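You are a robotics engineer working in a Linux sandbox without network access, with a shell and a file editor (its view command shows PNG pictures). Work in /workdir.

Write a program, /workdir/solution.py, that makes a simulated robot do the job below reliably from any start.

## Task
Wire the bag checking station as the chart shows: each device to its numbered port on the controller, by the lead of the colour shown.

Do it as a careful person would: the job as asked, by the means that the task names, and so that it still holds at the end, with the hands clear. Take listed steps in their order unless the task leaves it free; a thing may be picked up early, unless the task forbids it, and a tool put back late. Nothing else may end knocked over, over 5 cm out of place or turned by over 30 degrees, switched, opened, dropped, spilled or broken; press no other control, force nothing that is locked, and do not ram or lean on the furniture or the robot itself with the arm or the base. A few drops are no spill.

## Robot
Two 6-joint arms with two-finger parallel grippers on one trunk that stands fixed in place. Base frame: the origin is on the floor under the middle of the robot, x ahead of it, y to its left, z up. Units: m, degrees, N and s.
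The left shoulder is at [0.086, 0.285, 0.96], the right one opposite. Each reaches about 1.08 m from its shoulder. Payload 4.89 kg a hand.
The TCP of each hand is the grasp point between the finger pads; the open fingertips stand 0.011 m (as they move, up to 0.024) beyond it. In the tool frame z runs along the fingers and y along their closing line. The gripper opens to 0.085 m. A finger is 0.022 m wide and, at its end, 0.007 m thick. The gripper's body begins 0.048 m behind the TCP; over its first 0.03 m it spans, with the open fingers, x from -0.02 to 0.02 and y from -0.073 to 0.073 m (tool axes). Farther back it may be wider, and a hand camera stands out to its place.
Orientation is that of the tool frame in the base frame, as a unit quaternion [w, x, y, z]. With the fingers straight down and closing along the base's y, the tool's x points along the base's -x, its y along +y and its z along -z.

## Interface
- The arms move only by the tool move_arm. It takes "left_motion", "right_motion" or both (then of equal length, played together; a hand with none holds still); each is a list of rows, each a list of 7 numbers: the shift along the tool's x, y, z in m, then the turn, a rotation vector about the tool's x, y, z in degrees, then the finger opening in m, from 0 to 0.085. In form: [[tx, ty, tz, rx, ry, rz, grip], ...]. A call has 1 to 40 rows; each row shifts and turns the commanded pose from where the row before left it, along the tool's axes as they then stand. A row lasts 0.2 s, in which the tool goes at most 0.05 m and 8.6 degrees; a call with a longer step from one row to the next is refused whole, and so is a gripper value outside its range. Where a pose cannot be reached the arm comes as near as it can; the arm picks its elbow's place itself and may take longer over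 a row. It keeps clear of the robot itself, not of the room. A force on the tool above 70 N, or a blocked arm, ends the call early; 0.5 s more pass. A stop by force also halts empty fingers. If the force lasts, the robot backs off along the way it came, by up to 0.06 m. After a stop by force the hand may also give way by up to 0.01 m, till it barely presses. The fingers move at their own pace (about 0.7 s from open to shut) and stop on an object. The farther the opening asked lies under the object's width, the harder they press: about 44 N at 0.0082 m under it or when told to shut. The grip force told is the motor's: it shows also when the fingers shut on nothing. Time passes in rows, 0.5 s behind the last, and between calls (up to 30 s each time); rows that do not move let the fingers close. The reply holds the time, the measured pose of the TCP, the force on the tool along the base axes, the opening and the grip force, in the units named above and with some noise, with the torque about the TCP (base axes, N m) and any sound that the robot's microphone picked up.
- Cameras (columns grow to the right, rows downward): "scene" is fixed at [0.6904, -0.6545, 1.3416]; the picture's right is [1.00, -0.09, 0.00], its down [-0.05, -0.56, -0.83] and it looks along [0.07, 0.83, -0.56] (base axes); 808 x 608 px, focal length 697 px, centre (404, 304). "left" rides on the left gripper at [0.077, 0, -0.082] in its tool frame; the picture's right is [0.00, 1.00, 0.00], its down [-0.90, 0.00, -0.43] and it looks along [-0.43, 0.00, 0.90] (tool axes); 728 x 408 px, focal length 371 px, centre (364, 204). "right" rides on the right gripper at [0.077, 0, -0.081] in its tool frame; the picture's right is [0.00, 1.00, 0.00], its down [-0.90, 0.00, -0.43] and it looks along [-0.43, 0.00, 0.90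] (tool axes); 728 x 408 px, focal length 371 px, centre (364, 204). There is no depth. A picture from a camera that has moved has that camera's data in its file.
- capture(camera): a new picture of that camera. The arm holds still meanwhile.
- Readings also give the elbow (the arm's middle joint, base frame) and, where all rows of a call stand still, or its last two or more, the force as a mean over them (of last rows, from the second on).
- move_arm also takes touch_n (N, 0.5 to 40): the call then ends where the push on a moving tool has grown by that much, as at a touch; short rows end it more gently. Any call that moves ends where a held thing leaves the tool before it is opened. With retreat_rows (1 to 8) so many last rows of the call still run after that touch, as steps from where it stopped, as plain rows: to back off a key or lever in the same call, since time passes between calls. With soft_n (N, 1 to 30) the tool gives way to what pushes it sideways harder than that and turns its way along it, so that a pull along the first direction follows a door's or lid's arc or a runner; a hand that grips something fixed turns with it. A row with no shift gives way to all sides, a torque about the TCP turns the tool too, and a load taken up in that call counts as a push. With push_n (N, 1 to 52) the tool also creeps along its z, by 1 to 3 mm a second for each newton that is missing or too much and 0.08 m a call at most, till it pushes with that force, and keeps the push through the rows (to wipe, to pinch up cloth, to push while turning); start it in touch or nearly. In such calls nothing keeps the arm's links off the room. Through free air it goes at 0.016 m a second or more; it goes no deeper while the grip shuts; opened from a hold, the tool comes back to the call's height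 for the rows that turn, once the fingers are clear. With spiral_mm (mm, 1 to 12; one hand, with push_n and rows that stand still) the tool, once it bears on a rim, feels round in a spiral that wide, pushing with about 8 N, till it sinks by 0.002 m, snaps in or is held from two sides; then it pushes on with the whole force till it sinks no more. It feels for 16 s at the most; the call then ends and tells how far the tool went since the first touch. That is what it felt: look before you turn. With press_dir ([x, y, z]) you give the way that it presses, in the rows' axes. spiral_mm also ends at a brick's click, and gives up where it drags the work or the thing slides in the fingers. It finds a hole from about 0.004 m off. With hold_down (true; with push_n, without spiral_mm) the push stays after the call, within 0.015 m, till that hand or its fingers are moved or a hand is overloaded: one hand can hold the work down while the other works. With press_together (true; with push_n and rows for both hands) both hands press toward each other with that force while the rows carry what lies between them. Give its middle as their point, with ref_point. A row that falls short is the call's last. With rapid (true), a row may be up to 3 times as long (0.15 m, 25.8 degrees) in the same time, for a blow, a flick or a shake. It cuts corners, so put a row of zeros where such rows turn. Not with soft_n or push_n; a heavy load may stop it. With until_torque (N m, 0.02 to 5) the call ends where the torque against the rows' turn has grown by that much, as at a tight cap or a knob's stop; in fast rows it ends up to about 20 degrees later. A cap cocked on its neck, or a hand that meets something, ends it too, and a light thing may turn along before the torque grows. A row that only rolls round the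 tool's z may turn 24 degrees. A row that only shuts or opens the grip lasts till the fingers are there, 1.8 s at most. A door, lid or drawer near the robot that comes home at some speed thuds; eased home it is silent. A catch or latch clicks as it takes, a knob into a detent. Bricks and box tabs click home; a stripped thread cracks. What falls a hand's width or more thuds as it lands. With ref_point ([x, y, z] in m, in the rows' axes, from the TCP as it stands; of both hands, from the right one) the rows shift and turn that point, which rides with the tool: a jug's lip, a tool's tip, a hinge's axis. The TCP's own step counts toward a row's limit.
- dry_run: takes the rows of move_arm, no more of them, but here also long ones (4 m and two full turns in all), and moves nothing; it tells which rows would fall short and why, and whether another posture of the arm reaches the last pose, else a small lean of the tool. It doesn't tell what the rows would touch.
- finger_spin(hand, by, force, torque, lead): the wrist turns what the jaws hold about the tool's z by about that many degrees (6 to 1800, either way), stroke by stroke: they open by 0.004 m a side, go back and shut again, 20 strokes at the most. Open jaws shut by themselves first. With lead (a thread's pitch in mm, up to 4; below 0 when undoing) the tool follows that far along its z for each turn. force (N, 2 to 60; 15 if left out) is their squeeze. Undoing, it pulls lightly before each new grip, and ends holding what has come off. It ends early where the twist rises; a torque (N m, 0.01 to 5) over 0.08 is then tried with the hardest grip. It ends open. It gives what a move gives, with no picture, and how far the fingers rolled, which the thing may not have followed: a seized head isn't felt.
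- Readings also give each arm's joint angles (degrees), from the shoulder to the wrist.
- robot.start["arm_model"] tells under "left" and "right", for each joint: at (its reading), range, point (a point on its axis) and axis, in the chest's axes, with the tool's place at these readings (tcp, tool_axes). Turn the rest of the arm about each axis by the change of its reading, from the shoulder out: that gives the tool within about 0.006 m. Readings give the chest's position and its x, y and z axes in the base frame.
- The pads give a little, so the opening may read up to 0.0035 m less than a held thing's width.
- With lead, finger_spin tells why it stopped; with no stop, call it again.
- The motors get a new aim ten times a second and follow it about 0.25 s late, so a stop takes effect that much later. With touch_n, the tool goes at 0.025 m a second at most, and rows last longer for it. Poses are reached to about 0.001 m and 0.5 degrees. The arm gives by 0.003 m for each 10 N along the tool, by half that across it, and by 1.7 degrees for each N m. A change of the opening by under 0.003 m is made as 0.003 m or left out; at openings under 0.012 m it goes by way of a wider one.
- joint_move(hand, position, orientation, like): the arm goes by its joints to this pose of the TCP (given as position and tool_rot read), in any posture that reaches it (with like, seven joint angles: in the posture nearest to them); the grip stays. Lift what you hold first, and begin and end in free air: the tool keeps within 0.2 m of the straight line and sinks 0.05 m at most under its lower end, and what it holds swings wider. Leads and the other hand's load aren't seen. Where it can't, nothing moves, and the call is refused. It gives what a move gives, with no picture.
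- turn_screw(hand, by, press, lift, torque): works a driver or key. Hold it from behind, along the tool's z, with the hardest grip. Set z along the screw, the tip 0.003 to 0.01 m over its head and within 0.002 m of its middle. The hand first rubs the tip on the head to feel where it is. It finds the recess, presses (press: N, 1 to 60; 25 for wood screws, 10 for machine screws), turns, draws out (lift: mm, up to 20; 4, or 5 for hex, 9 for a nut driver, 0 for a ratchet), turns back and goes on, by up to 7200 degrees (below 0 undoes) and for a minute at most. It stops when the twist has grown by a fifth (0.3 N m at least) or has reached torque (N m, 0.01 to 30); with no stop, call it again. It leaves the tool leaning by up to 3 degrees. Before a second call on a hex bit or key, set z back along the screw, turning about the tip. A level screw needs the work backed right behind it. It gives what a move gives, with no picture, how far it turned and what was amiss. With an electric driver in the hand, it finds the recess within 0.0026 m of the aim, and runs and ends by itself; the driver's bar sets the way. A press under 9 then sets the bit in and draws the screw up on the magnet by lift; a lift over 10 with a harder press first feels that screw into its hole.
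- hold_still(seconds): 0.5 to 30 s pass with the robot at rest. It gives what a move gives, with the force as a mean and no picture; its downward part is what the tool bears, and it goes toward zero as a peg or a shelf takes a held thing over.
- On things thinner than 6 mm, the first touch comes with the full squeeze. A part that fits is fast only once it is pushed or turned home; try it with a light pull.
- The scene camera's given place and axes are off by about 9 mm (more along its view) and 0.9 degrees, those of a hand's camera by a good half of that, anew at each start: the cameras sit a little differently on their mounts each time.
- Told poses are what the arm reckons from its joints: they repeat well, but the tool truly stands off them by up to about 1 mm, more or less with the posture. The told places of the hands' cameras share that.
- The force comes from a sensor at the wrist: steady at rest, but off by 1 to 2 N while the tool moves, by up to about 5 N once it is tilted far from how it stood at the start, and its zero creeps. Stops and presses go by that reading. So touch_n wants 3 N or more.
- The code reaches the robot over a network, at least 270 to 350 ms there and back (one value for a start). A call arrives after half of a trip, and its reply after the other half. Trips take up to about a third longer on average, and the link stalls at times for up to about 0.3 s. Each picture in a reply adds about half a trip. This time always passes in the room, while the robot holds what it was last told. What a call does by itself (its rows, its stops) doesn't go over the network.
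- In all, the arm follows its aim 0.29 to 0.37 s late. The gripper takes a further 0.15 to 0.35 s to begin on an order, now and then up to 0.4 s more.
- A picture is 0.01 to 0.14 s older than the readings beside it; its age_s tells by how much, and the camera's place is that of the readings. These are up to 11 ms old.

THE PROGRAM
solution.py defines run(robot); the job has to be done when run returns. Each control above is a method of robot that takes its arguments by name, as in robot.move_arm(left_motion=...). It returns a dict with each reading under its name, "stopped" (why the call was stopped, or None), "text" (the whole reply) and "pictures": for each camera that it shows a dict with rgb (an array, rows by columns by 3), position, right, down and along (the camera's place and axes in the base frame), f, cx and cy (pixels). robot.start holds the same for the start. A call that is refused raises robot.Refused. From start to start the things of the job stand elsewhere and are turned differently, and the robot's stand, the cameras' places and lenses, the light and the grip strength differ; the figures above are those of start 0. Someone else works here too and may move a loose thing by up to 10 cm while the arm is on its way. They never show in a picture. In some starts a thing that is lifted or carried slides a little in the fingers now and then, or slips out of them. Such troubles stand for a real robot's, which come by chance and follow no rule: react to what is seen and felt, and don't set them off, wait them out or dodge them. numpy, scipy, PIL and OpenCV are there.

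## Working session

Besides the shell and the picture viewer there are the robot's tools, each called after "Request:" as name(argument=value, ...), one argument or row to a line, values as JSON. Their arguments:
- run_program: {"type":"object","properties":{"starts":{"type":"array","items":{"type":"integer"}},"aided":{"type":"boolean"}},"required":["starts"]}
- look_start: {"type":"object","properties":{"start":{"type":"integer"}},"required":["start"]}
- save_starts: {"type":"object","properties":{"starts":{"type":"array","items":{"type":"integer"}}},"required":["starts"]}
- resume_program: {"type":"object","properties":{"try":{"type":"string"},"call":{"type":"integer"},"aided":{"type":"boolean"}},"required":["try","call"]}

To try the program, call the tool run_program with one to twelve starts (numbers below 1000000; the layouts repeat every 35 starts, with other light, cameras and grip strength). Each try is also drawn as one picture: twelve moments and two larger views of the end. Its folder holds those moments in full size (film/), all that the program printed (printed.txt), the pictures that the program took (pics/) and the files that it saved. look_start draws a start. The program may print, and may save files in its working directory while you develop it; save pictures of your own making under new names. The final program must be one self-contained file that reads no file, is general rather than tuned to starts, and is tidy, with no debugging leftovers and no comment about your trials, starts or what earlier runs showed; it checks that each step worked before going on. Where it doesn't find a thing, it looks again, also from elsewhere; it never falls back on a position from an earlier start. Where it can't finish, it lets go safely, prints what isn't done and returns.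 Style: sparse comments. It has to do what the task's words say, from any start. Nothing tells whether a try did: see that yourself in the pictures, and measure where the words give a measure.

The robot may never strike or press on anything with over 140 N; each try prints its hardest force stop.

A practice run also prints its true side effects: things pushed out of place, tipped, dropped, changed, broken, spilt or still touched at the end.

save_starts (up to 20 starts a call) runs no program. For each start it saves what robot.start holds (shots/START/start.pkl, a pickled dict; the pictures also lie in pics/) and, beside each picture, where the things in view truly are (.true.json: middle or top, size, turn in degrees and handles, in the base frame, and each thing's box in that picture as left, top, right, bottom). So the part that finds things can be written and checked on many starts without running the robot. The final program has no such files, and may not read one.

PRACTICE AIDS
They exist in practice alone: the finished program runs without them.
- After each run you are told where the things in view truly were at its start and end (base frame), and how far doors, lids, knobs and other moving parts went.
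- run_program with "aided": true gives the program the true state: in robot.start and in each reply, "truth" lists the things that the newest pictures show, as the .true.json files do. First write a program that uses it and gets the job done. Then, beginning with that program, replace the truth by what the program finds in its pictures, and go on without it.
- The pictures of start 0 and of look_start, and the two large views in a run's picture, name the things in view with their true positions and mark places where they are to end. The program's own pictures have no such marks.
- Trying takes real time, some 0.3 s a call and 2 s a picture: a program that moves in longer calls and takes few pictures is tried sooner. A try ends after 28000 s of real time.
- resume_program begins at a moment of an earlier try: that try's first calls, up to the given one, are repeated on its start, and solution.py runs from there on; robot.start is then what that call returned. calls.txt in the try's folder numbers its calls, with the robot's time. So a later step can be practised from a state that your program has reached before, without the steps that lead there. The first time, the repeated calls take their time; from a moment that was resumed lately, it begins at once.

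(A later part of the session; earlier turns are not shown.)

```bash
cd /workdir && ls src tools dev && wc -l src/*.py && cat src/60_job.py
```

```text
dev:
base.py
e1.py
e10.py
e11.py
e12.py
e13.py
e2.py
e20.py
e21.py
e22.py
e23.py
e3.py
e4.py
e5.py
e6.py
e7.py
e8.py
e9.py
hook.py
off.py
p.py
st.py

src:
00_head.py
10_view.py
15_colour.py
20_station.py
25_chart.py
30_plug.py
35_table.py
40_plan.py
50_arms.py
60_job.py

tools:
at.py
ba0.py
br.sh
build.sh
ed.py
lg.py
lg2.py
lg3.py
load.py
m2.py
mkst.py
mont.py
mp.py
pics.py
res.sh
show.py
st.py
t_askew.py
t_cal.py
t_cross.py
t_det.py
t_dim.py
t_fail.py
t_fp.py
t_hang.py
t_hang2.py
t_hang3.py
t_haul.py
t_held.py
t_ins.py
t_order.py
t_over.py
t_plan.py
t_port.py
t_prof.py
t_pull.py
t_rise.py
t_room.py
t_shed.py
t_sight.py
t_sil.py
t_snare.py
t_steps.py
t_strip.py
t_top.py
t_wall.py
tr.sh
   61 src/00_head.py
  103 src/10_view.py
   34 src/15_colour.py
  219 src/20_station.py
   75 src/25_chart.py
  140 src/30_plug.py
  171 src/35_table.py
  472 src/40_plan.py
   89 src/50_arms.py
  566 src/60_job.py
 1930 total

# ---------------------------------------------------------------- the job

@dataclass(eq=False)
class Lead:
    colour: str
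    number: int
    ports: list
    hand: str
    tried: list = field(default_factory=list)

    @property
    def shape(self):
        return self.ports[0].shape

    @property
    def open_ports(self):
        return [port for port in self.ports if not port.seated]

    @property
    def span(self):
        return np.linalg.norm(self.ports[0].place - self.ports[1].place)

    def tries(self, kind, place, within=0.01):
        return sum(done == kind and np.linalg.norm((place - there)[:2]) < within for done, there in self.tried)


class Job:
    def __init__(self, robot):
        self.arms = Arms(robot)
        self.linkages = {hand: Linkage(robot.start, hand) for hand in HANDS}
        self.benches, self.seen, self.ports, self.leads = {}, {}, [], []
        self.views = {hand: [] for hand in HANDS}

    # -------- getting to know the station

    def look_with_both(self, poses):
        self.arms.go({hand: [pose] for hand, pose in zip(HANDS, poses)}, within=0.02)
        views = [self.arms.look(hand) for hand in HANDS]
        for view in views:
            self.views[view.hand].append(view)
        return views

    def find_front(self):
        points = []
        for ahead, tilt in ((0.73, 30), (0.68, 35), (0.78, 40)):
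            pairs = [self.look_with_both([(np.array([ahead, y + shift, 0.96]), tool_axes(0, tilt)) for y in (0.3, -0.04)])
                     for shift in (0.07, -0.03)]
            points += [stereo_points(*pair) for pair in zip(*pairs)]
            with suppress(Trouble):
                return upright_plane(np.vstack(points))
        raise Trouble("the fronts of the boxes were not found")

    def survey_from(self, front, stands):
        for along, gap, height, heading, tilt in stands:
            places = [front.at(front.along(np.array([front.point[0], y, 0])) + along, front.point[2] + height) - gap * front.inward
                      for y in (0.3, -0.04)]
            self.look_with_both([(place, tool_axes(front.heading + heading, tilt)) for place in places])

    def survey(self):
        front = self.find_front()
        self.survey_from(front, [(0, 0.09, 0.13, 0, 0), (0.02, 0.095, 0.08, -30, 25), (0.07, 0.095, 0.055, 0, 30),
                                 (-0.05, 0.095, 0.055, 0, 30), (-0.02, 0.095, 0.08, 30, 25)])
        for more in ([(-0.12, 0.1, 0.07, 0, 30), (0.12, 0.1, 0.07, 0, 30)], [(-0.1, 0.13, 0.1, 25, 30), (0.1, 0.13, 0.1, -25, 30)], []):
            with suppress(Trouble):
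                fronts = {hand: calibrate(self.views[hand], front) for hand in HANDS}
                self.ports = merged([find_ports(self.views[hand], fronts[hand]) for hand in HANDS], front)
            if sorted(port.on_controller for port in self.ports) == [False] * 4 + [True] * 4:
                break
            self.survey_from(front, more)
        else:
            raise Trouble("the eight ports were not all found")
        table = np.median([port.place[2] for port in self.ports]) - 0.038
        self.benches = {hand: Bench(fronts[hand], table, self.ports, self.linkages[hand]) for hand in HANDS}
        self.arms.go({hand: [self.rest(hand)] for hand in HANDS}, within=0.02)
        self.read_wiring()
        for hand in HANDS:
            self.touch_table(hand)

    def rest(self, hand):
        return np.array([0.55, 0.4, 1.02] if hand == "left" else [0.5, -0.43, 1.04]), tool_axes(0, 0)

    def read_wiring(self):
        bench = self.benches["left"]
        sockets = [port for port in self.ports if port.on_controller]
        devices = [port for port in self.ports if not port.on_controller]
        labels = [[shape for hand in HANDS for shape in device_label(self.views[hand], self.benches[hand].front, port)]
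                  for port in devices]
        middle = bench.front.along(np.mean([port.place for port in sockets], 0))
        for along, gap, height, tilt in ((0, 0.01, 0.32, 40), (0.06, 0.0, 0.36, 35), (-0.05, -0.03, 0.33, 33), (0.02, 0.11, 0.28, 52)):
            self.travel("left", (bench.at(middle + along, gap, height), tool_axes(bench.front.heading, tilt)))
            with suppress(Trouble):
                chart = read_chart(self.arms.look("left"))
                match = np.array([[likeness(words, label) * (socket.shape == device.shape) for device, label in zip(devices, labels)]
                                  for (_, words), socket in zip(chart, sockets)])
                rows, columns = linear_sum_assignment(-match)
                if np.sort(match[rows, columns])[1] > 0.6 and match[rows, columns].min() > 0:
                    for row, column in zip(rows, columns):
                        hand = "left" if bench.front.along(devices[column].place) < middle else "right"
                        self.leads.append(Lead(chart[row][0], row + 1, [sockets[row], devices[column]], hand))
                    return
        raise Trouble("the chart could not be read")

    def touch_table(self, hand):
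        bench, views = self.benches[hand], self.overview(hand)
        self.seen[hand] = views
        around = box_corners(np.arange(-0.03, 0.031, 0.004), np.arange(-0.03, 0.031, 0.004), (0.0, 0.01))
        middle = bench.front.along(self.arms.pose(hand)[0])
        spots = [bench.at(middle + along, gap, 0.0) for gap in (0.15, 0.12, 0.18, 0.09, 0.21)
                 for along in sorted(np.arange(-0.2, 0.21, 0.02), key=abs)]
        clutter = Clutter(views, spots[0], margin=0.004)
        self.arms.openings[hand] = 0.016
        probes = (Grasp(spot + 0.015 * UP, 0, 0, 0.016) for spot in sorted(spots, key=lambda spot: clutter.taken(spot + around).sum()))
        for probe in islice((probe for probe in probes if probe.fits(bench, 0.005)), 6):
            with suppress(Trouble):
                self.travel(hand, probe.pose())
                touched = self.arms.feel(hand, -0.03 * UP)
                height = self.arms.pose(hand)[0][2] - fingertip(self.arms.width(hand))
                self.rise(hand)
                if touched and height < bench.table + 0.007:
                    bench.table = height
                    return
        raise Trouble("the table was not felt")

    # -------- moving about

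    def rise(self, hand):
        """Straight back out along the fingers, then up clear of the station, and nearer where the arm is too short."""
        bench, (place, axes) = self.benches[hand], self.arms.pose(hand)
        if place[2] < bench.table + 0.15:
            back = place - (0.05 if place[2] > bench.table else 0.12) * axes[:, 2], axes
            tops = [(bench.above(back)[0] - out * bench.front.inward, axes) for out in (0.0, 0.03, 0.06, 0.1)]
            top = next((top for top in tops if bench.arm.solve(top, bench.arm.home) is not None), tops[0])
            if not self.comes_free(hand, [back, top]):
                self.shed(hand)

    def comes_free(self, hand, way):
        """Draws the hand away gently; tells whether it is rid of every cord."""
        try:
            self.arms.go({hand: way}, within=0.02, touch_n=5.5)
        except Stopped:
            return False
        return not snared(self.arms.look(hand))

    def shed(self, hand):
        """Gives slack to a cord that is caught on the hand and draws the open fingers out of it, each uppermost in turn."""
        bench, (place, axes) = self.benches[hand], self.arms.pose(hand)
        heading = bench.front.heading
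        side = np.copysign(90, wrap(heading_of(axes[:, 1]) - 90 - heading))
        for aside, gap, about in product((0.0, 0.1, -0.1), (0.09, 0.13), (side, -side)):
            low, leaning = bench.at(bench.front.along(place) + aside, gap, 0.09), roll(heading + 90, -55) @ tool_axes(heading + about, 0)
            slack, slant = [(low, self.arms.pose(hand)[1])], [(low, tool_axes(heading + about / 2, 0)), (low, leaning)]
            away = [(low - 0.12 * leaning[:, 2] + up * UP, leaning) for up in (0.0, 0.05)]
            if bench.allows(self.arms.path(hand, slack + slant + away)[1:], 0.085):
                self.arms.play({hand: self.arms.rows(hand, slack)}, touch_n=8)
                self.arms.openings[hand] = 0.085
                self.arms.play({hand: self.arms.rows(hand, slant)}, touch_n=8)
                if self.comes_free(hand, away):
                    return
        raise Trouble("a cord is caught on the hand")

    def travel(self, hand, goal, within=0.006):
        """Takes the empty hand to a pose from above, the other hand out of its way."""
        other = other_than(hand)
        if self.arms.miss(other, self.rest(other)) > 0.03:
            self.rise(other)
            self.arms.go({other: [self.rest(other)]}, within=0.02)
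        self.rise(hand)
        bench = self.benches[hand]
        self.guarded(hand, [bench.above(goal), goal] if goal[0][2] < bench.table + 0.15 else [goal], within=within)

    def guarded(self, hand, way, **options):
        if not self.benches[hand].allows(self.arms.path(hand, way, 0.015)[1:], self.arms.openings[hand]):
            raise Trouble("the arm has no room for its way")
        self.arms.go({hand: way}, **options)

    def overview(self, hand, shift=0.0, out=0.0):
        bench = self.benches[hand]
        first, last = (bench.front.along(self.ports[k].place) for k in (0, -1))
        middle = first + (last - first) * (0.22 if hand == "left" else 0.78)
        inward = 1 if hand == "left" else -1
        self.rise(hand)
        self.arms.openings[hand], views = 0.085, []
        for along, gap, height, tilt in ((0.1, 0.15, 0.19, 9), (0.0, 0.16, 0.33, -8), (0.11, 0.15, 0.2, -20)):
            poses = [(bench.at(middle + (along + shift - back) * inward, gap + out + back / 2, height), tool_axes(bench.front.heading, tilt))
                     for back in (0.0, 0.02, 0.04, 0.07, 0.1)]
            self.travel(hand, next((pose for pose in poses if bench.allows([pose], 0.085, 0.005)), poses[-1]), within=0.03)
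            views.append(self.arms.look(hand))
        return [views[1], views[0], views[2]]

    # -------- one plug

    def loose_plugs(self, hand, views, lead):
        bench = self.benches[hand]
        seated = [bench.seat(port, lead.colour) for port in lead.ports if port.seated]
        return find_plugs(views, lead.colour, lead.shape, bench.table, bench.front, seated)

    def close_look(self, hand, plug, grasp):
        self.arms.openings[hand] = 0.04
        self.travel(hand, grasp.pose(0.045))
        view = self.arms.look(hand)
        return view, look_again(view, plug, self.benches[hand].front)

    def come_down(self, hand, grasp, beyond):
        """Lowers the open fingers along themselves, at most this far beyond the grasp; tells whether they touched."""
        self.arms.openings[hand] = grasp.opening
        self.guarded(hand, [grasp.pose(0.022)], within=0.0018)
        place, axes = self.arms.pose(hand)
        touched = self.arms.feel(hand, ((grasp.pose()[0] - place) @ axes[:, 2] + beyond) * axes[:, 2], step=0.003)
        if self.arms.pose(hand)[0][2] > grasp.pose()[0][2] + 0.005:
            raise Trouble("the fingers came down on something")
        return touched

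    def pick(self, hand, views, plug):
        """Shuts the fingers on the plug; gives it as it was last seen."""
        bench = self.benches[hand]
        earlier = plug_parts(plug)[:2]
        plug.pose[2] += bench.table - self.benches[views[0].hand].table
        near, plug = self.close_look(hand, plug, plug_grasp(plug))
        grasp = plan_grasp(bench, [*views, near], plug, 0.002, earlier)
        if grasp is None:
            raise Trouble("there is no room to take the plug")
        if self.come_down(hand, grasp, 0.005):
            place, axes = self.arms.pose(hand)
            self.arms.go({hand: [(place + 0.001 * UP, axes)]})
        self.arms.grip(hand, 0.0)
        return plug

    def hand_over(self, lead, plug, port):
        """Gets a plug that lies on its side into a hand by its other two faces; gives that hand and the plug."""
        handover = plan_handover(self.benches, map(other_than, self.hands_for(lead, port)), lead, plug)
        giver, taker = handover.giver, other_than(handover.giver)
        _, plug = self.close_look(giver, plug, replace(handover.lift.pinches[0], point=plug.place))
        handover = plan_handover(self.benches, [giver], lead, plug)
        self.come_down(giver, handover.lift.pinches[0], 0.0)
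        self.arms.grip(giver, 0.0)
        if not 0.005 < self.arms.width(giver) < 0.0105:
            raise Trouble("the fingers did not get the plug's tip by its flats")
        self.guarded(giver, handover.offer(self.arms.pose(giver)), within=0.002, touch_n=9)
        *approach, hold = handover.reach()
        self.arms.openings[taker] = plug_grasp(plug).opening
        self.guarded(taker, approach, within=0.002)
        if self.arms.feel(taker, hold[0] - self.arms.pose(taker)[0], step=0.003):
            raise Trouble("the fingers came down on something")
        self.arms.grip(taker, 0.0)
        if self.arms.width(taker) < 0.012:
            raise Trouble("the other hand did not get the plug")
        self.release(giver)
        self.arms.go({giver: [self.rest(giver)]}, within=0.02)
        return taker, handover.raised

    def rolled(self, hand, plug):
        """Whether the fingers have a square plug by the wrong faces or by its edges."""
        return plug.shape == "square" and 0.013 < self.arms.width(hand) < 0.022 and abs(self.arms.width(hand) - plug.model.width) > 0.0013

    def holds(self, hand, plug):
        return -0.003 < self.arms.width(hand) - plug.model.width < 0.0015

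    def carry(self, hand, plug, held, port):
        bench, (place, axes) = self.benches[hand], self.arms.pose(hand)
        ahead = tool_axes(bench.front.heading, TILT)
        standoff = bench.seat(port, plug.colour).place - bench.front.inward * (plug.model.tip + 0.018) - ahead @ held
        way = [(place + 0.02 * UP, axes),
               (bench.at(bench.front.along(place), max(bench.front.gap(place), 0.1), 0.1), axes),
< truncated lines 361-375 >
...lace) @ axes, tip

    def push(self, hand, strokes, free, rockings=2):
        """Pushes till the plug snaps, easing off any force across its way and rocking it if it binds.

        free is the force with no load."""
        inward = self.benches[hand].front.inward
        rocking = [turn(axis, degrees) for axis, degrees in product("yz", (-3, 6, -3))]
        for stroke, rock in [*((stroke, np.eye(3)) for stroke in strokes), *((0.001, rock) for rock in rocking * rockings)]:
            if "snap" in self.arms.heard:
                return True
            (place, axes), load = self.arms.pose(hand), self.arms.force(hand) - free
            give = np.clip((load - load @ inward * inward) / 6000, -0.001, 0.001)
            goal = (place + stroke * inward * (-load @ inward < 28) + give, rock @ axes)
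            if self.arms.play({hand: self.arms.rows(hand, [goal], 0.003)}, touch_n=36):
                break
        return "snap" in self.arms.heard

    def insert(self, hand, plug, held, port):
        front = self.benches[hand].front
        for _ in range(3):
            held, tip = self.aim(hand, plug, held, port)
            free = self.arms.force(hand)
            self.arms.heard.discard("snap")
            on_rim = self.arms.feel(hand, 0.008 * front.inward, force=10, step=0.001)
            place, axes = self.arms.pose(hand)
            rest = plug.model.tip + front.gap(place + axes @ tip)
            if not on_rim and self.push(hand, (rest / 2, rest / 2 + 0.003, 0.003), free, rockings=0):
                return
            self.arms.play({hand: [[0.0] * 7] * 3}, push_n=10, spiral_mm=4, press_dir=(front.inward @ axes).tolist())
            if self.push(hand, [0.003] * 4, free):
                return
            if front.gap(fit_held(self.arms.look(hand), plug, held).tip()) < -0.005:
                return self.press_home(hand, plug, port)
            place, axes = self.arms.pose(hand)
            self.arms.go({hand: [(place + (front.gap(place + axes @ tip) - 0.018) * front.inward, axes)]}, step=0.005, within=0.012)
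            if not self.holds(hand, plug):
                raise Trouble("the plug slipped out of the fingers")
        raise Trouble("the plug did not find its port")

    def behind(self, hand, plug, port):
        """A hold on the boot of a plug that stands in its port."""
        front = self.benches[hand].front
        point = front.at(front.along(port.place), port.place[2] - 0.004) - (plug.model.length + 0.021) * front.inward
        return Grasp(point, front.heading, TILT, plug.model.width + 0.01)

    def press_home(self, hand, plug, port):
        """Pushes a plug from behind its body, where it cannot slide in the fingers."""
        behind = self.behind(hand, plug, port)
        self.arms.grip(hand, behind.opening)
        self.arms.go({hand: [behind.pose()]}, within=0.002, step=0.01)
        self.arms.grip(hand, 0.0)
        if not 0.002 < self.arms.width(hand) < 0.009:
            raise Trouble("the plug did not stay in its port")
        self.arms.heard.discard("snap")
        self.push(hand, (0.005, *[0.003] * 5), self.arms.force(hand))

    def let_go(self, hand):
        """Sets down whatever the hand holds and comes away."""
        if self.arms.openings[hand] == 0 and self.arms.width(hand) > 0.0008 and hand in self.benches:
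            bench, (place, axes) = self.benches[hand], self.arms.pose(hand)
            if place[2] > bench.table + 0.035:
                out = bench.at(bench.front.along(place), np.clip(bench.front.gap(place), 0.11, 0.22), place[2] - bench.table)
                with suppress(Trouble):
                    self.arms.go({hand: [(out, axes)]}, touch_n=9)
                self.arms.feel(hand, (bench.table + 0.029 - place[2]) * UP, step=0.005)
        self.release(hand)

    def release(self, hand):
        if self.arms.openings[hand] == 0:
            self.arms.grip(hand, self.arms.width(hand) + 0.012)
        self.rise(hand)

    def drag(self, lead, drag):
        """Draws a plug into the open by its cord."""
        hand, pinch = lead.hand, drag.pinches[0]
        lead.tried.append(("drag", drag.site.place))
        self.arms.openings[hand] = 0.04
        self.travel(hand, pinch.pose(0.04))
        offset = cord_offset(self.arms.look(hand), lead.colour, pinch, self.benches[hand].table)
        self.come_down(hand, replace(pinch, point=pinch.point + offset), 0.005)
        self.arms.grip(hand, 0.0)
        if not 0.0008 < self.arms.width(hand) < 0.0055:
            raise Trouble("the fingers did not get the cord")
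        self.guarded(hand, drag.way(self.arms.pose(hand)), within=0.02, touch_n=5.5)
        self.release(hand)

    def lift(self, lead, lift):
        """Lays a plug in the open."""
        hand, hold = lead.hand, lift.pinches[0]
        lead.tried.append(("lift", lift.plug.place))
        _, plug = self.close_look(hand, lift.plug, hold)
        self.come_down(hand, replace(hold, point=hold.point + (plug.place - lift.plug.place) * [1, 1, 0]), 0.0)
        self.arms.grip(hand, 0.0)
        if not -0.005 < self.arms.width(hand) - plug.model.width < 0.006:
            raise Trouble("the fingers did not get the plug")
        self.guarded(hand, lift.way(self.arms.pose(hand)), within=0.02, touch_n=5.5)
        self.release(hand)

    def haul(self, lead, views, rim):
        """Brings a plug that hangs over the table's edge back onto it."""
        hand, bench, looks = lead.hand, self.benches[lead.hand], []
        for aside, out, height, tilt in ((-0.08, 0.15, 0.12, 20), (0.08, 0.15, 0.12, 20), (0.0, 0.17, 0.02, 35)):
            pose = bench.at(bench.front.along(rim) + aside, TABLE_DEPTH + out, height), tool_axes(bench.front.heading, tilt)
            if looks:
                self.guarded(hand, [pose], within=0.02)
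            else:
                self.travel(hand, pose, within=0.02)
            looks.append(self.arms.look(hand, like=views[0]))
        pinch = hanging_pinch(looks, lead.colour, rim)
        way = haul_way(bench, views, lead, pinch)
        self.arms.openings[hand] = pinch.opening
        self.guarded(hand, [pinch.pose(0.05)])
        self.arms.feel(hand, pinch.pose()[0] - self.arms.pose(hand)[0], force=5, step=0.005)
        self.arms.grip(hand, 0.0)
        if not 0.0008 < self.arms.width(hand) < 0.018:
            raise Trouble("the fingers did not get the hanging cord")
        self.guarded(hand, way, within=0.02, touch_n=9)
        self.release(hand)

    def port_for(self, lead, plug, plugs):
        """The open port that leaves the lead uncrossed, and how far it takes the plug from its twin."""
        ports = sorted(lead.open_ports, key=self.ports.index)
        twin = next((other for other in plugs if other is not plug), None)
        if twin is None:
            return ports[0], 0.0
        side = np.sign((twin.place - plug.place) @ (toward(plug.heading + 90) + toward(twin.heading + 90)))
        port = ports[-1] if side > 0 else ports[0]
        return port, side * (port.place - twin.place) @ self.benches[lead.hand].front.rightward

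    def search(self, lead):
        """The lead's loose plugs: one about to go over the table's edge first, else the one nearest to the boxes."""
        bench = self.benches[lead.hand]
        for shift, out in ((0.0, 0.0), (0.09, 0.04), (-0.05, 0.08)):
            views = self.overview(lead.hand, shift, out)
            plugs = self.loose_plugs(lead.hand, views, lead)
            if plugs or overhang(bench, views, lead.colour) is not None:
                return views, sorted(plugs, key=lambda plug: (not bench.at_edge(plug), bench.front.gap(plug.place)))
        raise DeadEnd("no loose plug was seen")

    def hands_for(self, lead, port):
        return [hand for hand in (lead.hand, other_than(lead.hand)) if self.benches[hand].serves(port)]

    def taker(self, lead, views, plug, port):
        """The hand that can take the plug as it lies and bring it to the port."""
        hands = [] if lead.tries("pick", plug.place) else self.hands_for(lead, port)
        return next((hand for hand in hands if plan_grasp(self.benches[hand], views, plug, 0.006)), None)

    def connect(self, lead, hand, views, plug, port):
        lead.tried.append(("pick", plug.place))
        plug = self.pick(hand, views, plug)
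        if self.rolled(hand, plug):
            lead.tried.append(("rolled", plug.place))
            self.release(hand)
            hand, plug = self.hand_over(lead, plug, port)
        if self.rolled(hand, plug) or not self.holds(hand, plug):
            raise Trouble("the fingers did not get the plug by its sides")
        place, axes = self.arms.pose(hand)
        held = (plug.place - place) @ axes * [1, 0, 1]
        self.carry(hand, plug, held, port)
        port.used = True
        self.insert(hand, plug, held, port)
        port.seated = plug.colour
        self.release(hand)

    def step(self, lead):
        """Looks at a lead and does the next thing for it; a plug near the boxes is drawn out before its twin is fixed."""
        bench, (views, plugs), ready = self.benches[lead.hand], self.search(lead), []
        if not plugs:
            return self.haul(lead, views, overhang(bench, views, lead.colour))
        for plug in plugs:
            port, parting = self.port_for(lead, plug, plugs)
            hand = self.taker(lead, views, plug, port)
            if hand:
                ready.append(((bench.at_edge(plug), parting), hand, plug, port))
            elif not ready:
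                takers = [self.benches[hand] for hand in self.hands_for(lead, port)]
                for reading in (plug, plug.turned_round()):
                    remedy = Remedies(bench, views, lead, reading).best(takers)
                    if remedy:
                        return (self.lift if isinstance(remedy, Lift) else self.drag)(lead, remedy)
        if not ready:
            raise DeadEnd("no way to take a plug was found")
        _, hand, plug, port = max(ready, key=lambda option: option[0])
        self.connect(lead, hand, views, plug, port)

    # -------- all of them

    def stands_out(self, hand, seat):
        """How far a plug stands out of its port; None where it is not there."""
        bench, self.arms.openings[hand] = self.benches[hand], 0.085
        for aside, gap, tilt in ((0.0, 0.06, 10), (0.04, 0.05, 0), (-0.04, 0.08, 20)):
            pose = bench.at(bench.front.along(seat.place) + aside, gap, 0.15), tool_axes(bench.front.heading, tilt)
            if aside == 0 or bench.allows([pose], 0.085, 0.005):
                self.travel(hand, pose, within=0.02)
                found = plug_in_port(self.arms.look(hand), seat)
                if found.fit > 0.6:
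                    return bench.front.gap(found.place) - bench.front.gap(seat.place)
        return None

    def review(self, lead, port):
        """Looks whether the plug is right home, and presses it there if it stands out."""
        hand, port.home = self.hands_for(lead, port)[0], False
        seat = self.benches[hand].seat(port, lead.colour)
        for presses_left in (2, 1, 0):
            out = self.stands_out(hand, seat)
            port.seated, port.home = ("", False) if out is None else (lead.colour, out < 0.0013)
            if port.home or not port.seated or not presses_left:
                return
            behind = self.behind(hand, seat, port)
            self.arms.openings[hand] = behind.opening
            self.travel(hand, behind.pose(0.04))
            self.press_home(hand, seat, port)
            self.release(hand)

    def order(self):
        """The leads in the order in which a wired cord is least in the way of those that follow."""
        holds, cramped, stuck = {}, {}, {}
        for lead in self.leads:
            bench, views = self.benches[lead.hand], self.seen[lead.hand]
            holds[lead] = {plug: plug_holds(bench, views, plug) for plug in self.loose_plugs(lead.hand, views, lead)}
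            cramped[lead] = not all(holds[lead].values())
            stuck[lead] = not all(ways or Remedies(bench, views, lead, plug).best([bench]) for plug, ways in holds[lead].items())

        @cache
        def hindrance(first, later):
            bench = self.benches[later.hand]
            wired = replace(bench, ports=[replace(port, seated=first.colour * (port in first.ports)) for port in self.ports])
            ends = [bench.front.along(port.place) for port in first.ports]
            cord = cKDTree([bench.at(np.interp(gap, (0.07, 0.22), (end, np.mean(ends))), gap, 0.0)
                            for end, gap in product(ends, np.arange(0, 0.225, 0.005))])
            cost = (first.hand == later.hand) * (0.7 * cramped[later] + 2 * stuck[first] + 0.3 * (first.span < later.span))
            for plug, ways in holds[later].items():
                cost += np.clip(2 - cord.query(plug.place)[0] / 0.02, 0, 1) * (1.0 if bench.front.gap(plug.place) < 0.13 else 0.2)
                cost += 3 * (bool(ways) and not any(hold.fits(wired, 0.003) for hold in ways))
            return cost

        return min(permutations(self.leads), key=lambda order: sum(hindrance(*pair) for pair in combinations(order, 2)))

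    def wire(self):
        order = self.order()
        for _ in range(5):
            for lead, loose in product(order, (2, 1)):
                for _ in range(9):
                    if len(lead.open_ports) != loose or "pop" in self.arms.heard or not self.attempt(self.step, lead):
                        break
            self.arms.heard.clear()
            for port, lead in product(self.ports, order):
                if port.used and port in lead.ports:
                    self.attempt(self.review, lead, port)
            if all(port.home for port in self.ports):
                return

    def attempt(self, action, lead, *more):
        """Tells whether it makes sense to go on with this lead."""
        try:
            action(lead, *more)
        except FAILURES as trouble:
            print(f"{lead.colour} lead: {trouble}")
            for hand in sorted(HANDS, key=self.arms.openings.get, reverse=True):
                with suppress(Trouble):
                    self.let_go(hand)
            if isinstance(trouble, DeadEnd):
                lead.tried.clear()
                return False
        return True

    def finish(self):
        for hand in self.benches:
            with suppress(Trouble):
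                self.let_go(hand)
                self.arms.go({hand: [self.rest(hand)]}, within=0.03)
        if not self.leads:
            print("Not done: no lead is wired")
        for lead in self.leads:
            for port, name in zip(lead.ports, (f"the controller's port {lead.number}", "its device")):
                if not port.home:
                    print(f"Not done: the {lead.colour} lead is not home in {name}")


def run(robot):
    job = Job(robot)
    try:
        job.survey()
        job.wire()
    except FAILURES as trouble:
        print(f"Stopped: {trouble}")
    job.finish()
```

```bash
cd /workdir && sed -n 222,275p src/60_job.py; cat src/50_arms.py; cat src/00_head.py
```

```text
            raise Trouble("there is no room to take the plug")
        if self.come_down(hand, grasp, 0.005):
            place, axes = self.arms.pose(hand)
            self.arms.go({hand: [(place + 0.001 * UP, axes)]})
        self.arms.grip(hand, 0.0)
        return plug

    def hand_over(self, lead, plug, port):
        """Gets a plug that lies on its side into a hand by its other two faces; gives that hand and the plug."""
        handover = plan_handover(self.benches, map(other_than, self.hands_for(lead, port)), lead, plug)
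        giver, taker = handover.giver, other_than(handover.giver)
        _, plug = self.close_look(giver, plug, replace(handover.lift.pinches[0], point=plug.place))
        handover = plan_handover(self.benches, [giver], lead, plug)
        self.come_down(giver, handover.lift.pinches[0], 0.0)
        self.arms.grip(giver, 0.0)
        if not 0.005 < self.arms.width(giver) < 0.0105:
            raise Trouble("the fingers did not get the plug's tip by its flats")
        self.guarded(giver, handover.offer(self.arms.pose(giver)), within=0.002, touch_n=9)
        *approach, hold = handover.reach()
        self.arms.openings[taker] = plug_grasp(plug).opening
        self.guarded(taker, approach, within=0.002)
        if self.arms.feel(taker, hold[0] - self.arms.pose(taker)[0], step=0.003):
            raise Trouble("the fingers came down on something")
        self.arms.grip(taker, 0.0)
        if self.arms.width(taker) < 0.012:
            raise Trouble("the other hand did not get the plug")
        self.release(giver)
        self.arms.go({giver: [self.rest(giver)]}, within=0.02)
        return taker, handover.raised

    def rolled(self, hand, plug):
        """Whether the fingers have a square plug by the wrong faces or by its edges."""
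        return plug.shape == "square" and 0.013 < self.arms.width(hand) < 0.022 and abs(self.arms.width(hand) - plug.model.width) > 0.0013

    def holds(self, hand, plug):
        return -0.003 < self.arms.width(hand) - plug.model.width < 0.0015

    def carry(self, hand, plug, held, port):
        bench, (place, axes) = self.benches[hand], self.arms.pose(hand)
        ahead = tool_axes(bench.front.heading, TILT)
        standoff = bench.seat(port, plug.colour).place - bench.front.inward * (plug.model.tip + 0.018) - ahead @ held
        way = [(place + 0.02 * UP, axes),
               (bench.at(bench.front.along(place), max(bench.front.gap(place), 0.1), 0.1), axes),
               (bench.at(bench.front.along(standoff), 0.09, 0.1), ahead), (standoff, ahead)]
        self.guarded(hand, way, within=0.003, touch_n=9)
        if not self.holds(hand, plug):
            raise Trouble("the plug slipped out of the fingers")

    def aim(self, hand, plug, held, port):
        """Sets the held plug level and square before its port; gives its middle and its tip in tool axes."""
        front, view, (place, axes) = self.benches[hand].front, self.arms.look(hand), self.arms.pose(hand)
        seen = fit_held(view, plug, held)
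        port.place = sight_port(view, front, port)
        level = turn("z", front.heading) @ turn("y", seen.pose[4]) @ turn("z", -front.heading)

# ---------------------------------------------------------------- moving

def steps_between(start, goal, step):
    """Poses on the straight way from one pose to another, the goal last."""
    spin = Rotation.from_matrix(start[1].T @ goal[1]).as_rotvec()
    count = max(1, int(np.ceil(max(np.linalg.norm(goal[0] - start[0]) / step, np.degrees(np.linalg.norm(spin)) / 7.5))))
    return [(start[0] + (goal[0] - start[0]) * part, start[1] @ Rotation.from_rotvec(spin * part).as_matrix())
            for part in np.arange(1, count + 1) / count]


class Arms:
    def __init__(self, robot):
        self.robot, self.reading, self.heard = robot, robot.start, set()
        self.openings = dict.fromkeys(HANDS, 0.085)
        self.mounts = {hand: np.zeros(6) for hand in HANDS}

    def pose(self, hand):
        turned = Rotation.from_quat(np.roll(self.reading[f"{hand}_tool_rot"], -1))
        return np.array(self.reading[f"{hand}_position"]), turned.as_matrix()

    def width(self, hand):
        return self.reading[f"{hand}_gripper_width"]

    def force(self, hand):
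        return np.array(self.reading[f"{hand}_wrist_force"])

    def path(self, hand, way, step=0.04):
        poses = [self.pose(hand)]
        for goal in way:
            poses += steps_between(poses[-1], goal, step)
        return poses

    def rows(self, hand, way, step=0.04):
        poses = self.path(hand, way, step)
        return [np.r_[(b[0] - a[0]) @ a[1], Rotation.from_matrix(a[1].T @ b[1]).as_rotvec(degrees=True),
                      self.openings[hand]].tolist() for a, b in zip(poses, poses[1:])]

    def play(self, motions, **options):
        """Runs rows for one hand or both; tells whether they were stopped."""
        count = max(map(len, motions.values()))
        motions = {f"{hand}_motion": rows + [[0.0] * 6 + rows[-1][6:]] * (count - len(rows)) for hand, rows in motions.items()}
        for first in range(0, count, 40):
            try:
                self.reading = self.robot.move_arm(**{name: rows[first:first + 40] for name, rows in motions.items()}, **options)
            except self.robot.Refused as refusal:
                raise Trouble(f"a move was refused: {refusal}") from None
            self.listen(self.reading)
            if self.reading["stopped"]:
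                return True
        return False

    def miss(self, hand, goal):
        """How far the fingertips are from where this pose has them."""
        place, axes = self.pose(hand)
        return np.linalg.norm(place - goal[0]) + 0.05 * Rotation.from_matrix(axes.T @ goal[1]).magnitude()

    def go(self, ways, within=0.006, step=0.04, **options):
        """Takes each hand along its poses, through free air."""
        for _ in range(3):
            if self.play({hand: self.rows(hand, way, step) for hand, way in ways.items()}, **options):
                raise Stopped("a move was stopped: " + self.reading["stopped"])
            ways = {hand: way[-1:] for hand, way in ways.items() if self.miss(hand, way[-1]) > within}
            if not ways:
                return
        if any(self.miss(hand, way[-1]) > within + 0.003 for hand, way in ways.items()):
            raise Trouble("a pose was not reached")

    def feel(self, hand, shift, force=3.5, step=0.002):
        """Creeps on till a touch; tells whether there was one."""
        place, axes = self.pose(hand)
        return self.play({hand: self.rows(hand, [(place + shift, axes)], step)}, touch_n=force)

    def listen(self, reply):
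        """A plug snaps as it goes home and pops as it comes out."""
        self.heard |= {sound for sound in ("snap", "pop") if sound in str(reply.get("heard"))}

    def grip(self, hand, opening):
        self.openings[hand] = min(opening, 0.085)
        self.play({hand: [[0.0] * 6 + [self.openings[hand]]] * 2})

    def look(self, hand, like=None):
        """like is a view whose colour cast holds for this one too."""
        reply = self.robot.capture(camera=hand)
        self.listen(reply)
        view = View(reply["pictures"][hand], hand, self.mounts, self.pose(hand), self.width(hand))
        if like:
            view.kept["usual grey"] = usual_grey(like)
        return view
"""Wires the bag checking station as its chart shows."""
from contextlib import suppress
from dataclasses import dataclass, field, replace
from functools import cache
from itertools import combinations, islice, permutations, product

import cv2
import numpy as np
from scipy import ndimage
from scipy.optimize import least_squares, linear_sum_assignment
from scipy.spatial import cKDTree
from scipy.spatial.transform import Rotation

HANDS = ("left", "right")
UP = np.array([0.0, 0.0, 1.0])


class Trouble(Exception):
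    """A step did not work."""


class Stopped(Trouble):
    """The hand met something on its way."""


class DeadEnd(Trouble):
    """The same step would not work a second time."""


# A picture that makes no sense may also upset the fitting.
FAILURES = (Trouble, ValueError, IndexError, cv2.error)


def other_than(hand):
    return HANDS[hand == "left"]


def turn(axis, degrees):
    return Rotation.from_euler(axis, degrees, degrees=True).as_matrix()


def toward(heading):
    return turn("z", heading)[:, 0]


def roll(heading, degrees):
    return Rotation.from_rotvec(degrees * toward(heading), degrees=True).as_matrix()


def heading_of(vector):
    return float(np.degrees(np.arctan2(vector[1], vector[0])))


def wrap(degrees):
    return (degrees + 180) % 360 - 180


def tool_axes(heading, tilt):
    """Fingers down, leaning forward along the heading, the camera behind them."""
    return turn("z", heading) @ turn("y", -tilt) @ np.diag([-1.0, 1.0, -1.0])
```

```bash
cd /workdir && cat src/30_plug.py; cat dev/hook.py; cat dev/e13.py; cat tools/res.sh; cat tools/at.py; cat tools/br.sh; ls runs 2>/dev/null | tail -20; ls
```

```text
# ---------------------------------------------------------------- plugs

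def ring(x, radius):
    angles = np.arange(16) * np.pi / 8
    return np.c_[np.full(16, x), radius * np.cos(angles), radius * np.sin(angles)]


def rounded_box(half, radius):
    steps = np.vstack([np.eye(3), np.sqrt(0.5) * (1 - np.eye(3))]) * radius
    return np.vstack([(np.array(half) - radius + steps) * signs for signs in box_corners(*[(-1, 1)] * 3)])


class Model:
    """A plug about the middle of its body, x toward its tip."""

    def __init__(self, shape, length, width, height, tip):
        self.length, self.width, self.height, self.tip = length, width, height, tip
        half = length / 2
        self.boot = np.vstack([ring(-half, 0.0036), ring(-half - 0.011, 0.0026), ring(-half - 0.016, 0.0026)])
        if shape == "square":
            self.body = rounded_box((half, width / 2, height / 2), 0.0012)
            self.metal = box_corners((half, half + tip), (-0.006, 0.006), (-0.004, 0.004))
        else:
            self.body = np.vstack([ring(half, width / 2), ring(-half + 0.001, width / 2), ring(-half, width / 2 - 0.001)])
            self.metal = np.vstack([ring(half, 0.0028), ring(half + tip, 0.002)])


MODELS = {"square": Model("square", 0.028, 0.016, 0.014, 0.012), "round": Model("round", 0.028, 0.014, 0.014, 0.009)}


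@dataclass(eq=False)
class Plug:
    """pose holds the body's middle, then heading, pitch (tip up) and roll."""
    colour: str
    shape: str
    pose: np.ndarray
    fit: float = 0.0

    @property
    def model(self):
        return MODELS[self.shape]

    @property
    def place(self):
        return self.pose[:3]

    @property
    def heading(self):
        return self.pose[3]

    def points(self, local, pose=None):
        pose = self.pose if pose is None else pose
        axes = Rotation.from_euler("ZYX", pose[3:] * [1, -1, 1], degrees=True).as_matrix()
        return pose[:3] + np.asarray(local) @ axes.T

    def turned_round(self):
        return replace(self, pose=np.r_[self.place, wrap(self.heading + 180), -self.pose[4:]])

    def tip(self):
        return self.points([self.model.length / 2 + self.model.tip, 0, 0])


def sample(image, pixels):
    return ndimage.map_coordinates(image, [pixels[..., 1], pixels[..., 0]], order=1, mode="constant", output=np.float32)


def depth_inside(corners, pixels):
    """How far pixels lie inside the convex hull of the corners."""
    hull = cv2.convexHull(corners.astype(np.float32))[:, 0]
    edges = np.roll(hull, -1, 0) - hull
    inward = np.c_[-edges[:, 1], edges[:, 0]] / (np.linalg.norm(edges, axis=1, keepdims=True) + 1e-9)
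    return (pixels @ inward.T - (hull * inward).sum(1)).min(1)


def outline(view, plug, count=64):
    """Points of the body on its outline in the view, with the outward ways there."""
    body = plug.model.body
    corners = view.pixels(plug.points(body))
    order = cv2.convexHull(corners.astype(np.float32), returnPoints=False)[:, 0]
    edges = corners[np.roll(order, -1)] - corners[order]
    lengths = np.linalg.norm(edges, axis=1) + 1e-9
    ends = np.cumsum(lengths)
    at = (np.arange(count) + 0.5) / count * ends[-1]
    edge = np.searchsorted(ends, at)
    part = (1 - (ends[edge] - at) / lengths[edge])[:, None]
    local = body[order[edge]] * (1 - part) + body[np.roll(order, -1)[edge]] * part
    outward = np.c_[edges[edge, 1], -edges[edge, 0]] / lengths[edge, None]
    pixels = view.pixels(plug.points(local))
    keep = depth_inside(view.pixels(plug.points(plug.model.boot)), pixels) < -1.5
    if (view.pose()[0] - plug.place) @ toward(plug.heading) > plug.model.length / 2:
        keep &= depth_inside(view.pixels(plug.points(plug.model.metal)), pixels) < -1.0
    height, width = view.grey.shape
    keep &= np.all((pixels > 3) & (pixels < (width - 4, height - 4)), axis=1)
    return local[keep], pixels[keep], outward[keep]


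def colour_edges(view, colour, pixels, outward, reach):
    """How far outward the colour ends at each pixel; NaN where it does not."""
    steps = np.arange(-reach - 3, reach + 3.01, 0.5)
    line = pixels[:, None] + steps[:, None] * outward[:, None]
    level = sample(chroma(view, colour), line)
    inside = sample(colour_mask(view, colour), line)
    fall = -ndimage.gaussian_filter1d(level, 1.2, axis=1, order=1)
    middle = slice(6, len(steps) - 6)
    ends = (inside[:, :-12] + inside[:, 2:-10] > 1.2) & (level[:, 12:] < 0.45 * level[:, 1:-11])
    best = np.argmax(fall[:, middle] * ends * np.exp(-0.5 * (steps[middle] / reach) ** 2), axis=1)
    rows = np.arange(len(pixels))
    a, b, c = (fall[rows, best + 6 + k] for k in (-1, 0, 1))
    found = steps[best + 6] + 0.5 * np.clip(0.5 * (a - c) / np.minimum(a - 2 * b + c, -1e-9), -1, 1)
    return np.where(ends[rows, best] & (b > 0), found, np.nan)


def fit_plug(views, plug, slack, reaches=(0.005, 0.003, 0.0015, 0.001), anchor=None):
    """Moves the model till its outline lies on the colour's edge; slack tells how far each figure may be off."""
    anchor = plug.pose.copy() if anchor is None else anchor
    plug, slack = Plug(plug.colour, plug.shape, plug.pose.copy()), np.array(slack, float)
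    for reach in reaches:
        marks, total = [], 0
        for view in views:
            scale = view.lens[0, 0] / np.linalg.norm(plug.place - view.pose()[0])
            local, pixels, outward = outline(view, plug)
            total += len(local)
            if len(local):
                shift = colour_edges(view, plug.colour, pixels, outward, max(2.0, round(reach * scale)))
                ok = np.isfinite(shift)
                marks.append((view, local[ok], pixels[ok] + shift[ok, None] * outward[ok], outward[ok], scale))
        if sum(len(mark[1]) for mark in marks) < 12:
            return plug

        def misses(pose):
            return np.concatenate([((view.pixels(plug.points(local, pose)) - edge) * outward).sum(1) / scale
                                   for view, local, edge, outward, scale in marks])

        soft = max(0.0003, reach / 3)
        plug.pose = least_squares(lambda pose: np.r_[soft * np.arcsinh(misses(pose) / soft) / 0.0008, (pose - anchor) / slack],
                                  plug.pose, x_scale=[0.001] * 3 + [3.0] * 3, max_nfev=6).x
    plug.fit = float(np.exp(-0.5 * (misses(plug.pose) / 0.0008) ** 2).sum() / max(total, 40))
    return plug



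# ---------------- development logging
import pickle, time as _time
class _Rec:
    def __init__(s, robot): s.r = robot; s.start = robot.start; s.Refused = robot.Refused; s.log = [('start', {}, s.strip(robot.start))]; s.n = 0
    def strip(s, r):
        r = dict(r)
        if r.get('pictures'): r['pictures'] = {c: {k: v for k, v in p.items() if k != 'rgb'} for c, p in r['pictures'].items()}
        return r
    def __getattr__(s, name):
        def call(**kw):
            r = getattr(s.r, name)(**kw); s.log.append((name, kw, s.strip(r))); _N[0] = len(s.log) - 1; _LAST[0] = r
            return r
        return call
_N = [0]; _LAST = [None]; _OUT = []
def _f(x):
    if isinstance(x, Plug): return f"{x.colour[0]}({x.pose[0]:.4f},{x.pose[1]:.4f},{x.pose[2]:.4f} h{x.pose[3]:.0f} p{x.pose[4]:.0f} r{x.pose[5]:.0f} f{x.fit:.2f})"
    if isinstance(x, Grasp): return f"G({x.point[0]:.3f},{x.point[1]:.3f} h{x.heading:.0f} t{x.tilt:.0f} w{x.opening:.3f} c{x.crowding:.0f})"
    if isinstance(x, Drag): return f"D(s{x.site.length:.3f} {_f(x.pinches[0])} swing{x.swing:.0f} draw{x.draw} -> {_f(x.landed())})"
    if isinstance(x, Lift): return f"L({_f(x.pinches[0])} swing{x.swing:.0f} draw0 -> {_f(x.landed())})"
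    if isinstance(x, Port): return f"P({x.place[1]:.4f},{x.place[2]:.4f})"
    if isinstance(x, Lead): return x.colour
    if isinstance(x, (View, Bench, Front, Job, Arms, Remedies)): return ''
    if isinstance(x, np.ndarray): return str(np.round(x, 4).tolist()) if x.size < 5 else f'[{len(x)}]'
    if isinstance(x, (list, tuple)): return ' '.join(filter(None, map(_f, x[:4])))
    if isinstance(x, float): return f'{x:.4f}'
    return str(x)
def _say(*a): _OUT.append(f'{_N[0]:3d} ' + ' '.join(map(str, a)))
def _spy(owner, name, args=False, result=True, pre=False, post=None):
    get = owner.get if isinstance(owner, dict) else lambda n: getattr(owner, n, None)
    f = get(name)
    if f is None: return
    def g(*a, **k):
        if pre: _say(name.upper(), _f([x for x in a if _f(x)]))
        try: r = f(*a, **k)
        except Exception as e:
            if not getattr(e, 'said', 0): _say('  !!', name, e if isinstance(e, Trouble) else __import__('traceback').format_exc()); e.said = 1
            raise
        if result: _say(' ', name, _f(a) if args else '', '->', _f(r), post(*a) if post else '')
        return r
    owner.__setitem__(name, g) if isinstance(owner, dict) else setattr(owner, name, g)
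_G = globals()
for _n in ('find_plugs', 'plan_grasp', 'look_again', 'fit_held', 'sight_port', 'cord_offset', 'overhang', 'hanging_pinch'): _spy(_G, _n)
for _n in ('step', 'connect', 'press_home', 'hand_over', 'shed'): _spy(Job, _n, result=False, pre=True)
_spy(Remedies, 'best'); _spy(Job, 'order')
for _n in ('haul', 'lift', 'drag', 'pick', 'carry', 'insert'): _spy(Job, _n, result=False)
_spy(Job, 'review', result=False); _spy(Job, 'stands_out', args=True); _spy(_G, 'plug_in_port')
_spy(Job, 'come_down'); _spy(Job, 'comes_free'); _spy(Job, 'touch_table', post=lambda s, h: s.benches[h].table)
_spy(Arms, 'grip', args=True, post=lambda s, h, o: (s.width(h), s.reading[h + '_gripper_force']))
_spy(Arms, 'feel', post=lambda s, h, *a: f"{s.pose(h)[0]} F{s.reading[h + '_wrist_force']}")
_play = Arms.play
def _p(s, m, **o):
    r = _play(s, m, **o); h = list(m)[0]
    if 'push_n' in o or s.reading.get('heard') or o.get('touch_n') == 36 or (r and o.get('touch_n', 99) > 5): _say('  play', 'spiral' if 'push_n' in o else o.get('touch_n'), s.pose(h)[0], s.reading[h + '_wrist_force'], s.reading.get('heard'), (s.reading['stopped'] or '')[26:90])
    return r
Arms.play = _p
_wire = Job.wire
def _w(j):
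    pickle.dump((j.arms.mounts, {h: (b.front.point, b.front.heading, b.table) for h, b in j.benches.items()}, [(p.place, p.shape, p.on_controller) for p in j.ports]), open('state.pkl', 'wb'))
    _say('LEADS', [(int(l.number), l.colour, _f(l.ports)) for l in j.leads]); _wire(j)
Job.wire = _w
_run = run
def run(robot):
    rec = _Rec(robot)
    try: _run(rec)
    finally:
        _say('END t', _LAST[0].get('t'), 'cpu', round(_time.process_time(), 1))
        pickle.dump(rec.log, open('log.pkl', 'wb')); open('trace.txt', 'w').write('\n'.join(_OUT) + '\n')

def run(robot):
    job = restore(robot, SEATED); lead = job.leads[LEAD]
    pickle.dump((job.arms.mounts, {h: (b.front.point, b.front.heading, b.table) for h, b in job.benches.items()}, [(p.place, p.shape, p.on_controller) for p in job.ports]), open('state.pkl', 'wb'))
    for _ in range(14):
        if not lead.open_ports or not job.attempt(job.step, lead): break
    job.finish()
#!/bin/bash
# res.sh RUN seated lead
cd /workdir; python tools/mkst.py $1; echo "SEATED='$2'; LEAD=$3" >> dev/st.py; tools/build.sh dev/st.py dev/e13.py dev/hook.py
import pickle,sys
L=pickle.load(open(f'/workdir/runs/{sys.argv[1]}/log.pkl','rb'))
C=open(f'/workdir/runs/{sys.argv[1]}/calls.txt').read().split('\n')
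for k in sys.argv[2:]: print(k,[c for c in C if f" {L[int(k)][2]['t']} s" in c])
#!/bin/bash
# br.sh RUN pattern : brief trace
grep -v "comes_free  -> True\|feel\|come_down  \|sight_port\|play 36\|plug_in_port\|cord_off\|stands_out\|grip" runs/$1/trace.txt | cut -c1-140 | sed -n "${2:-1,\$}p"
064_start341
065_start341
066_start341
067_start341
068_start341
069_start341
070_start341
070_start376
071_start330
071_start331
071_start332
071_start333
071_start334
071_start335
071_start336
071_start337
071_start344
071_start353
071_start362
071_start399
dev
pics
runs
shots
solution.py
src
start0
tools
view
```

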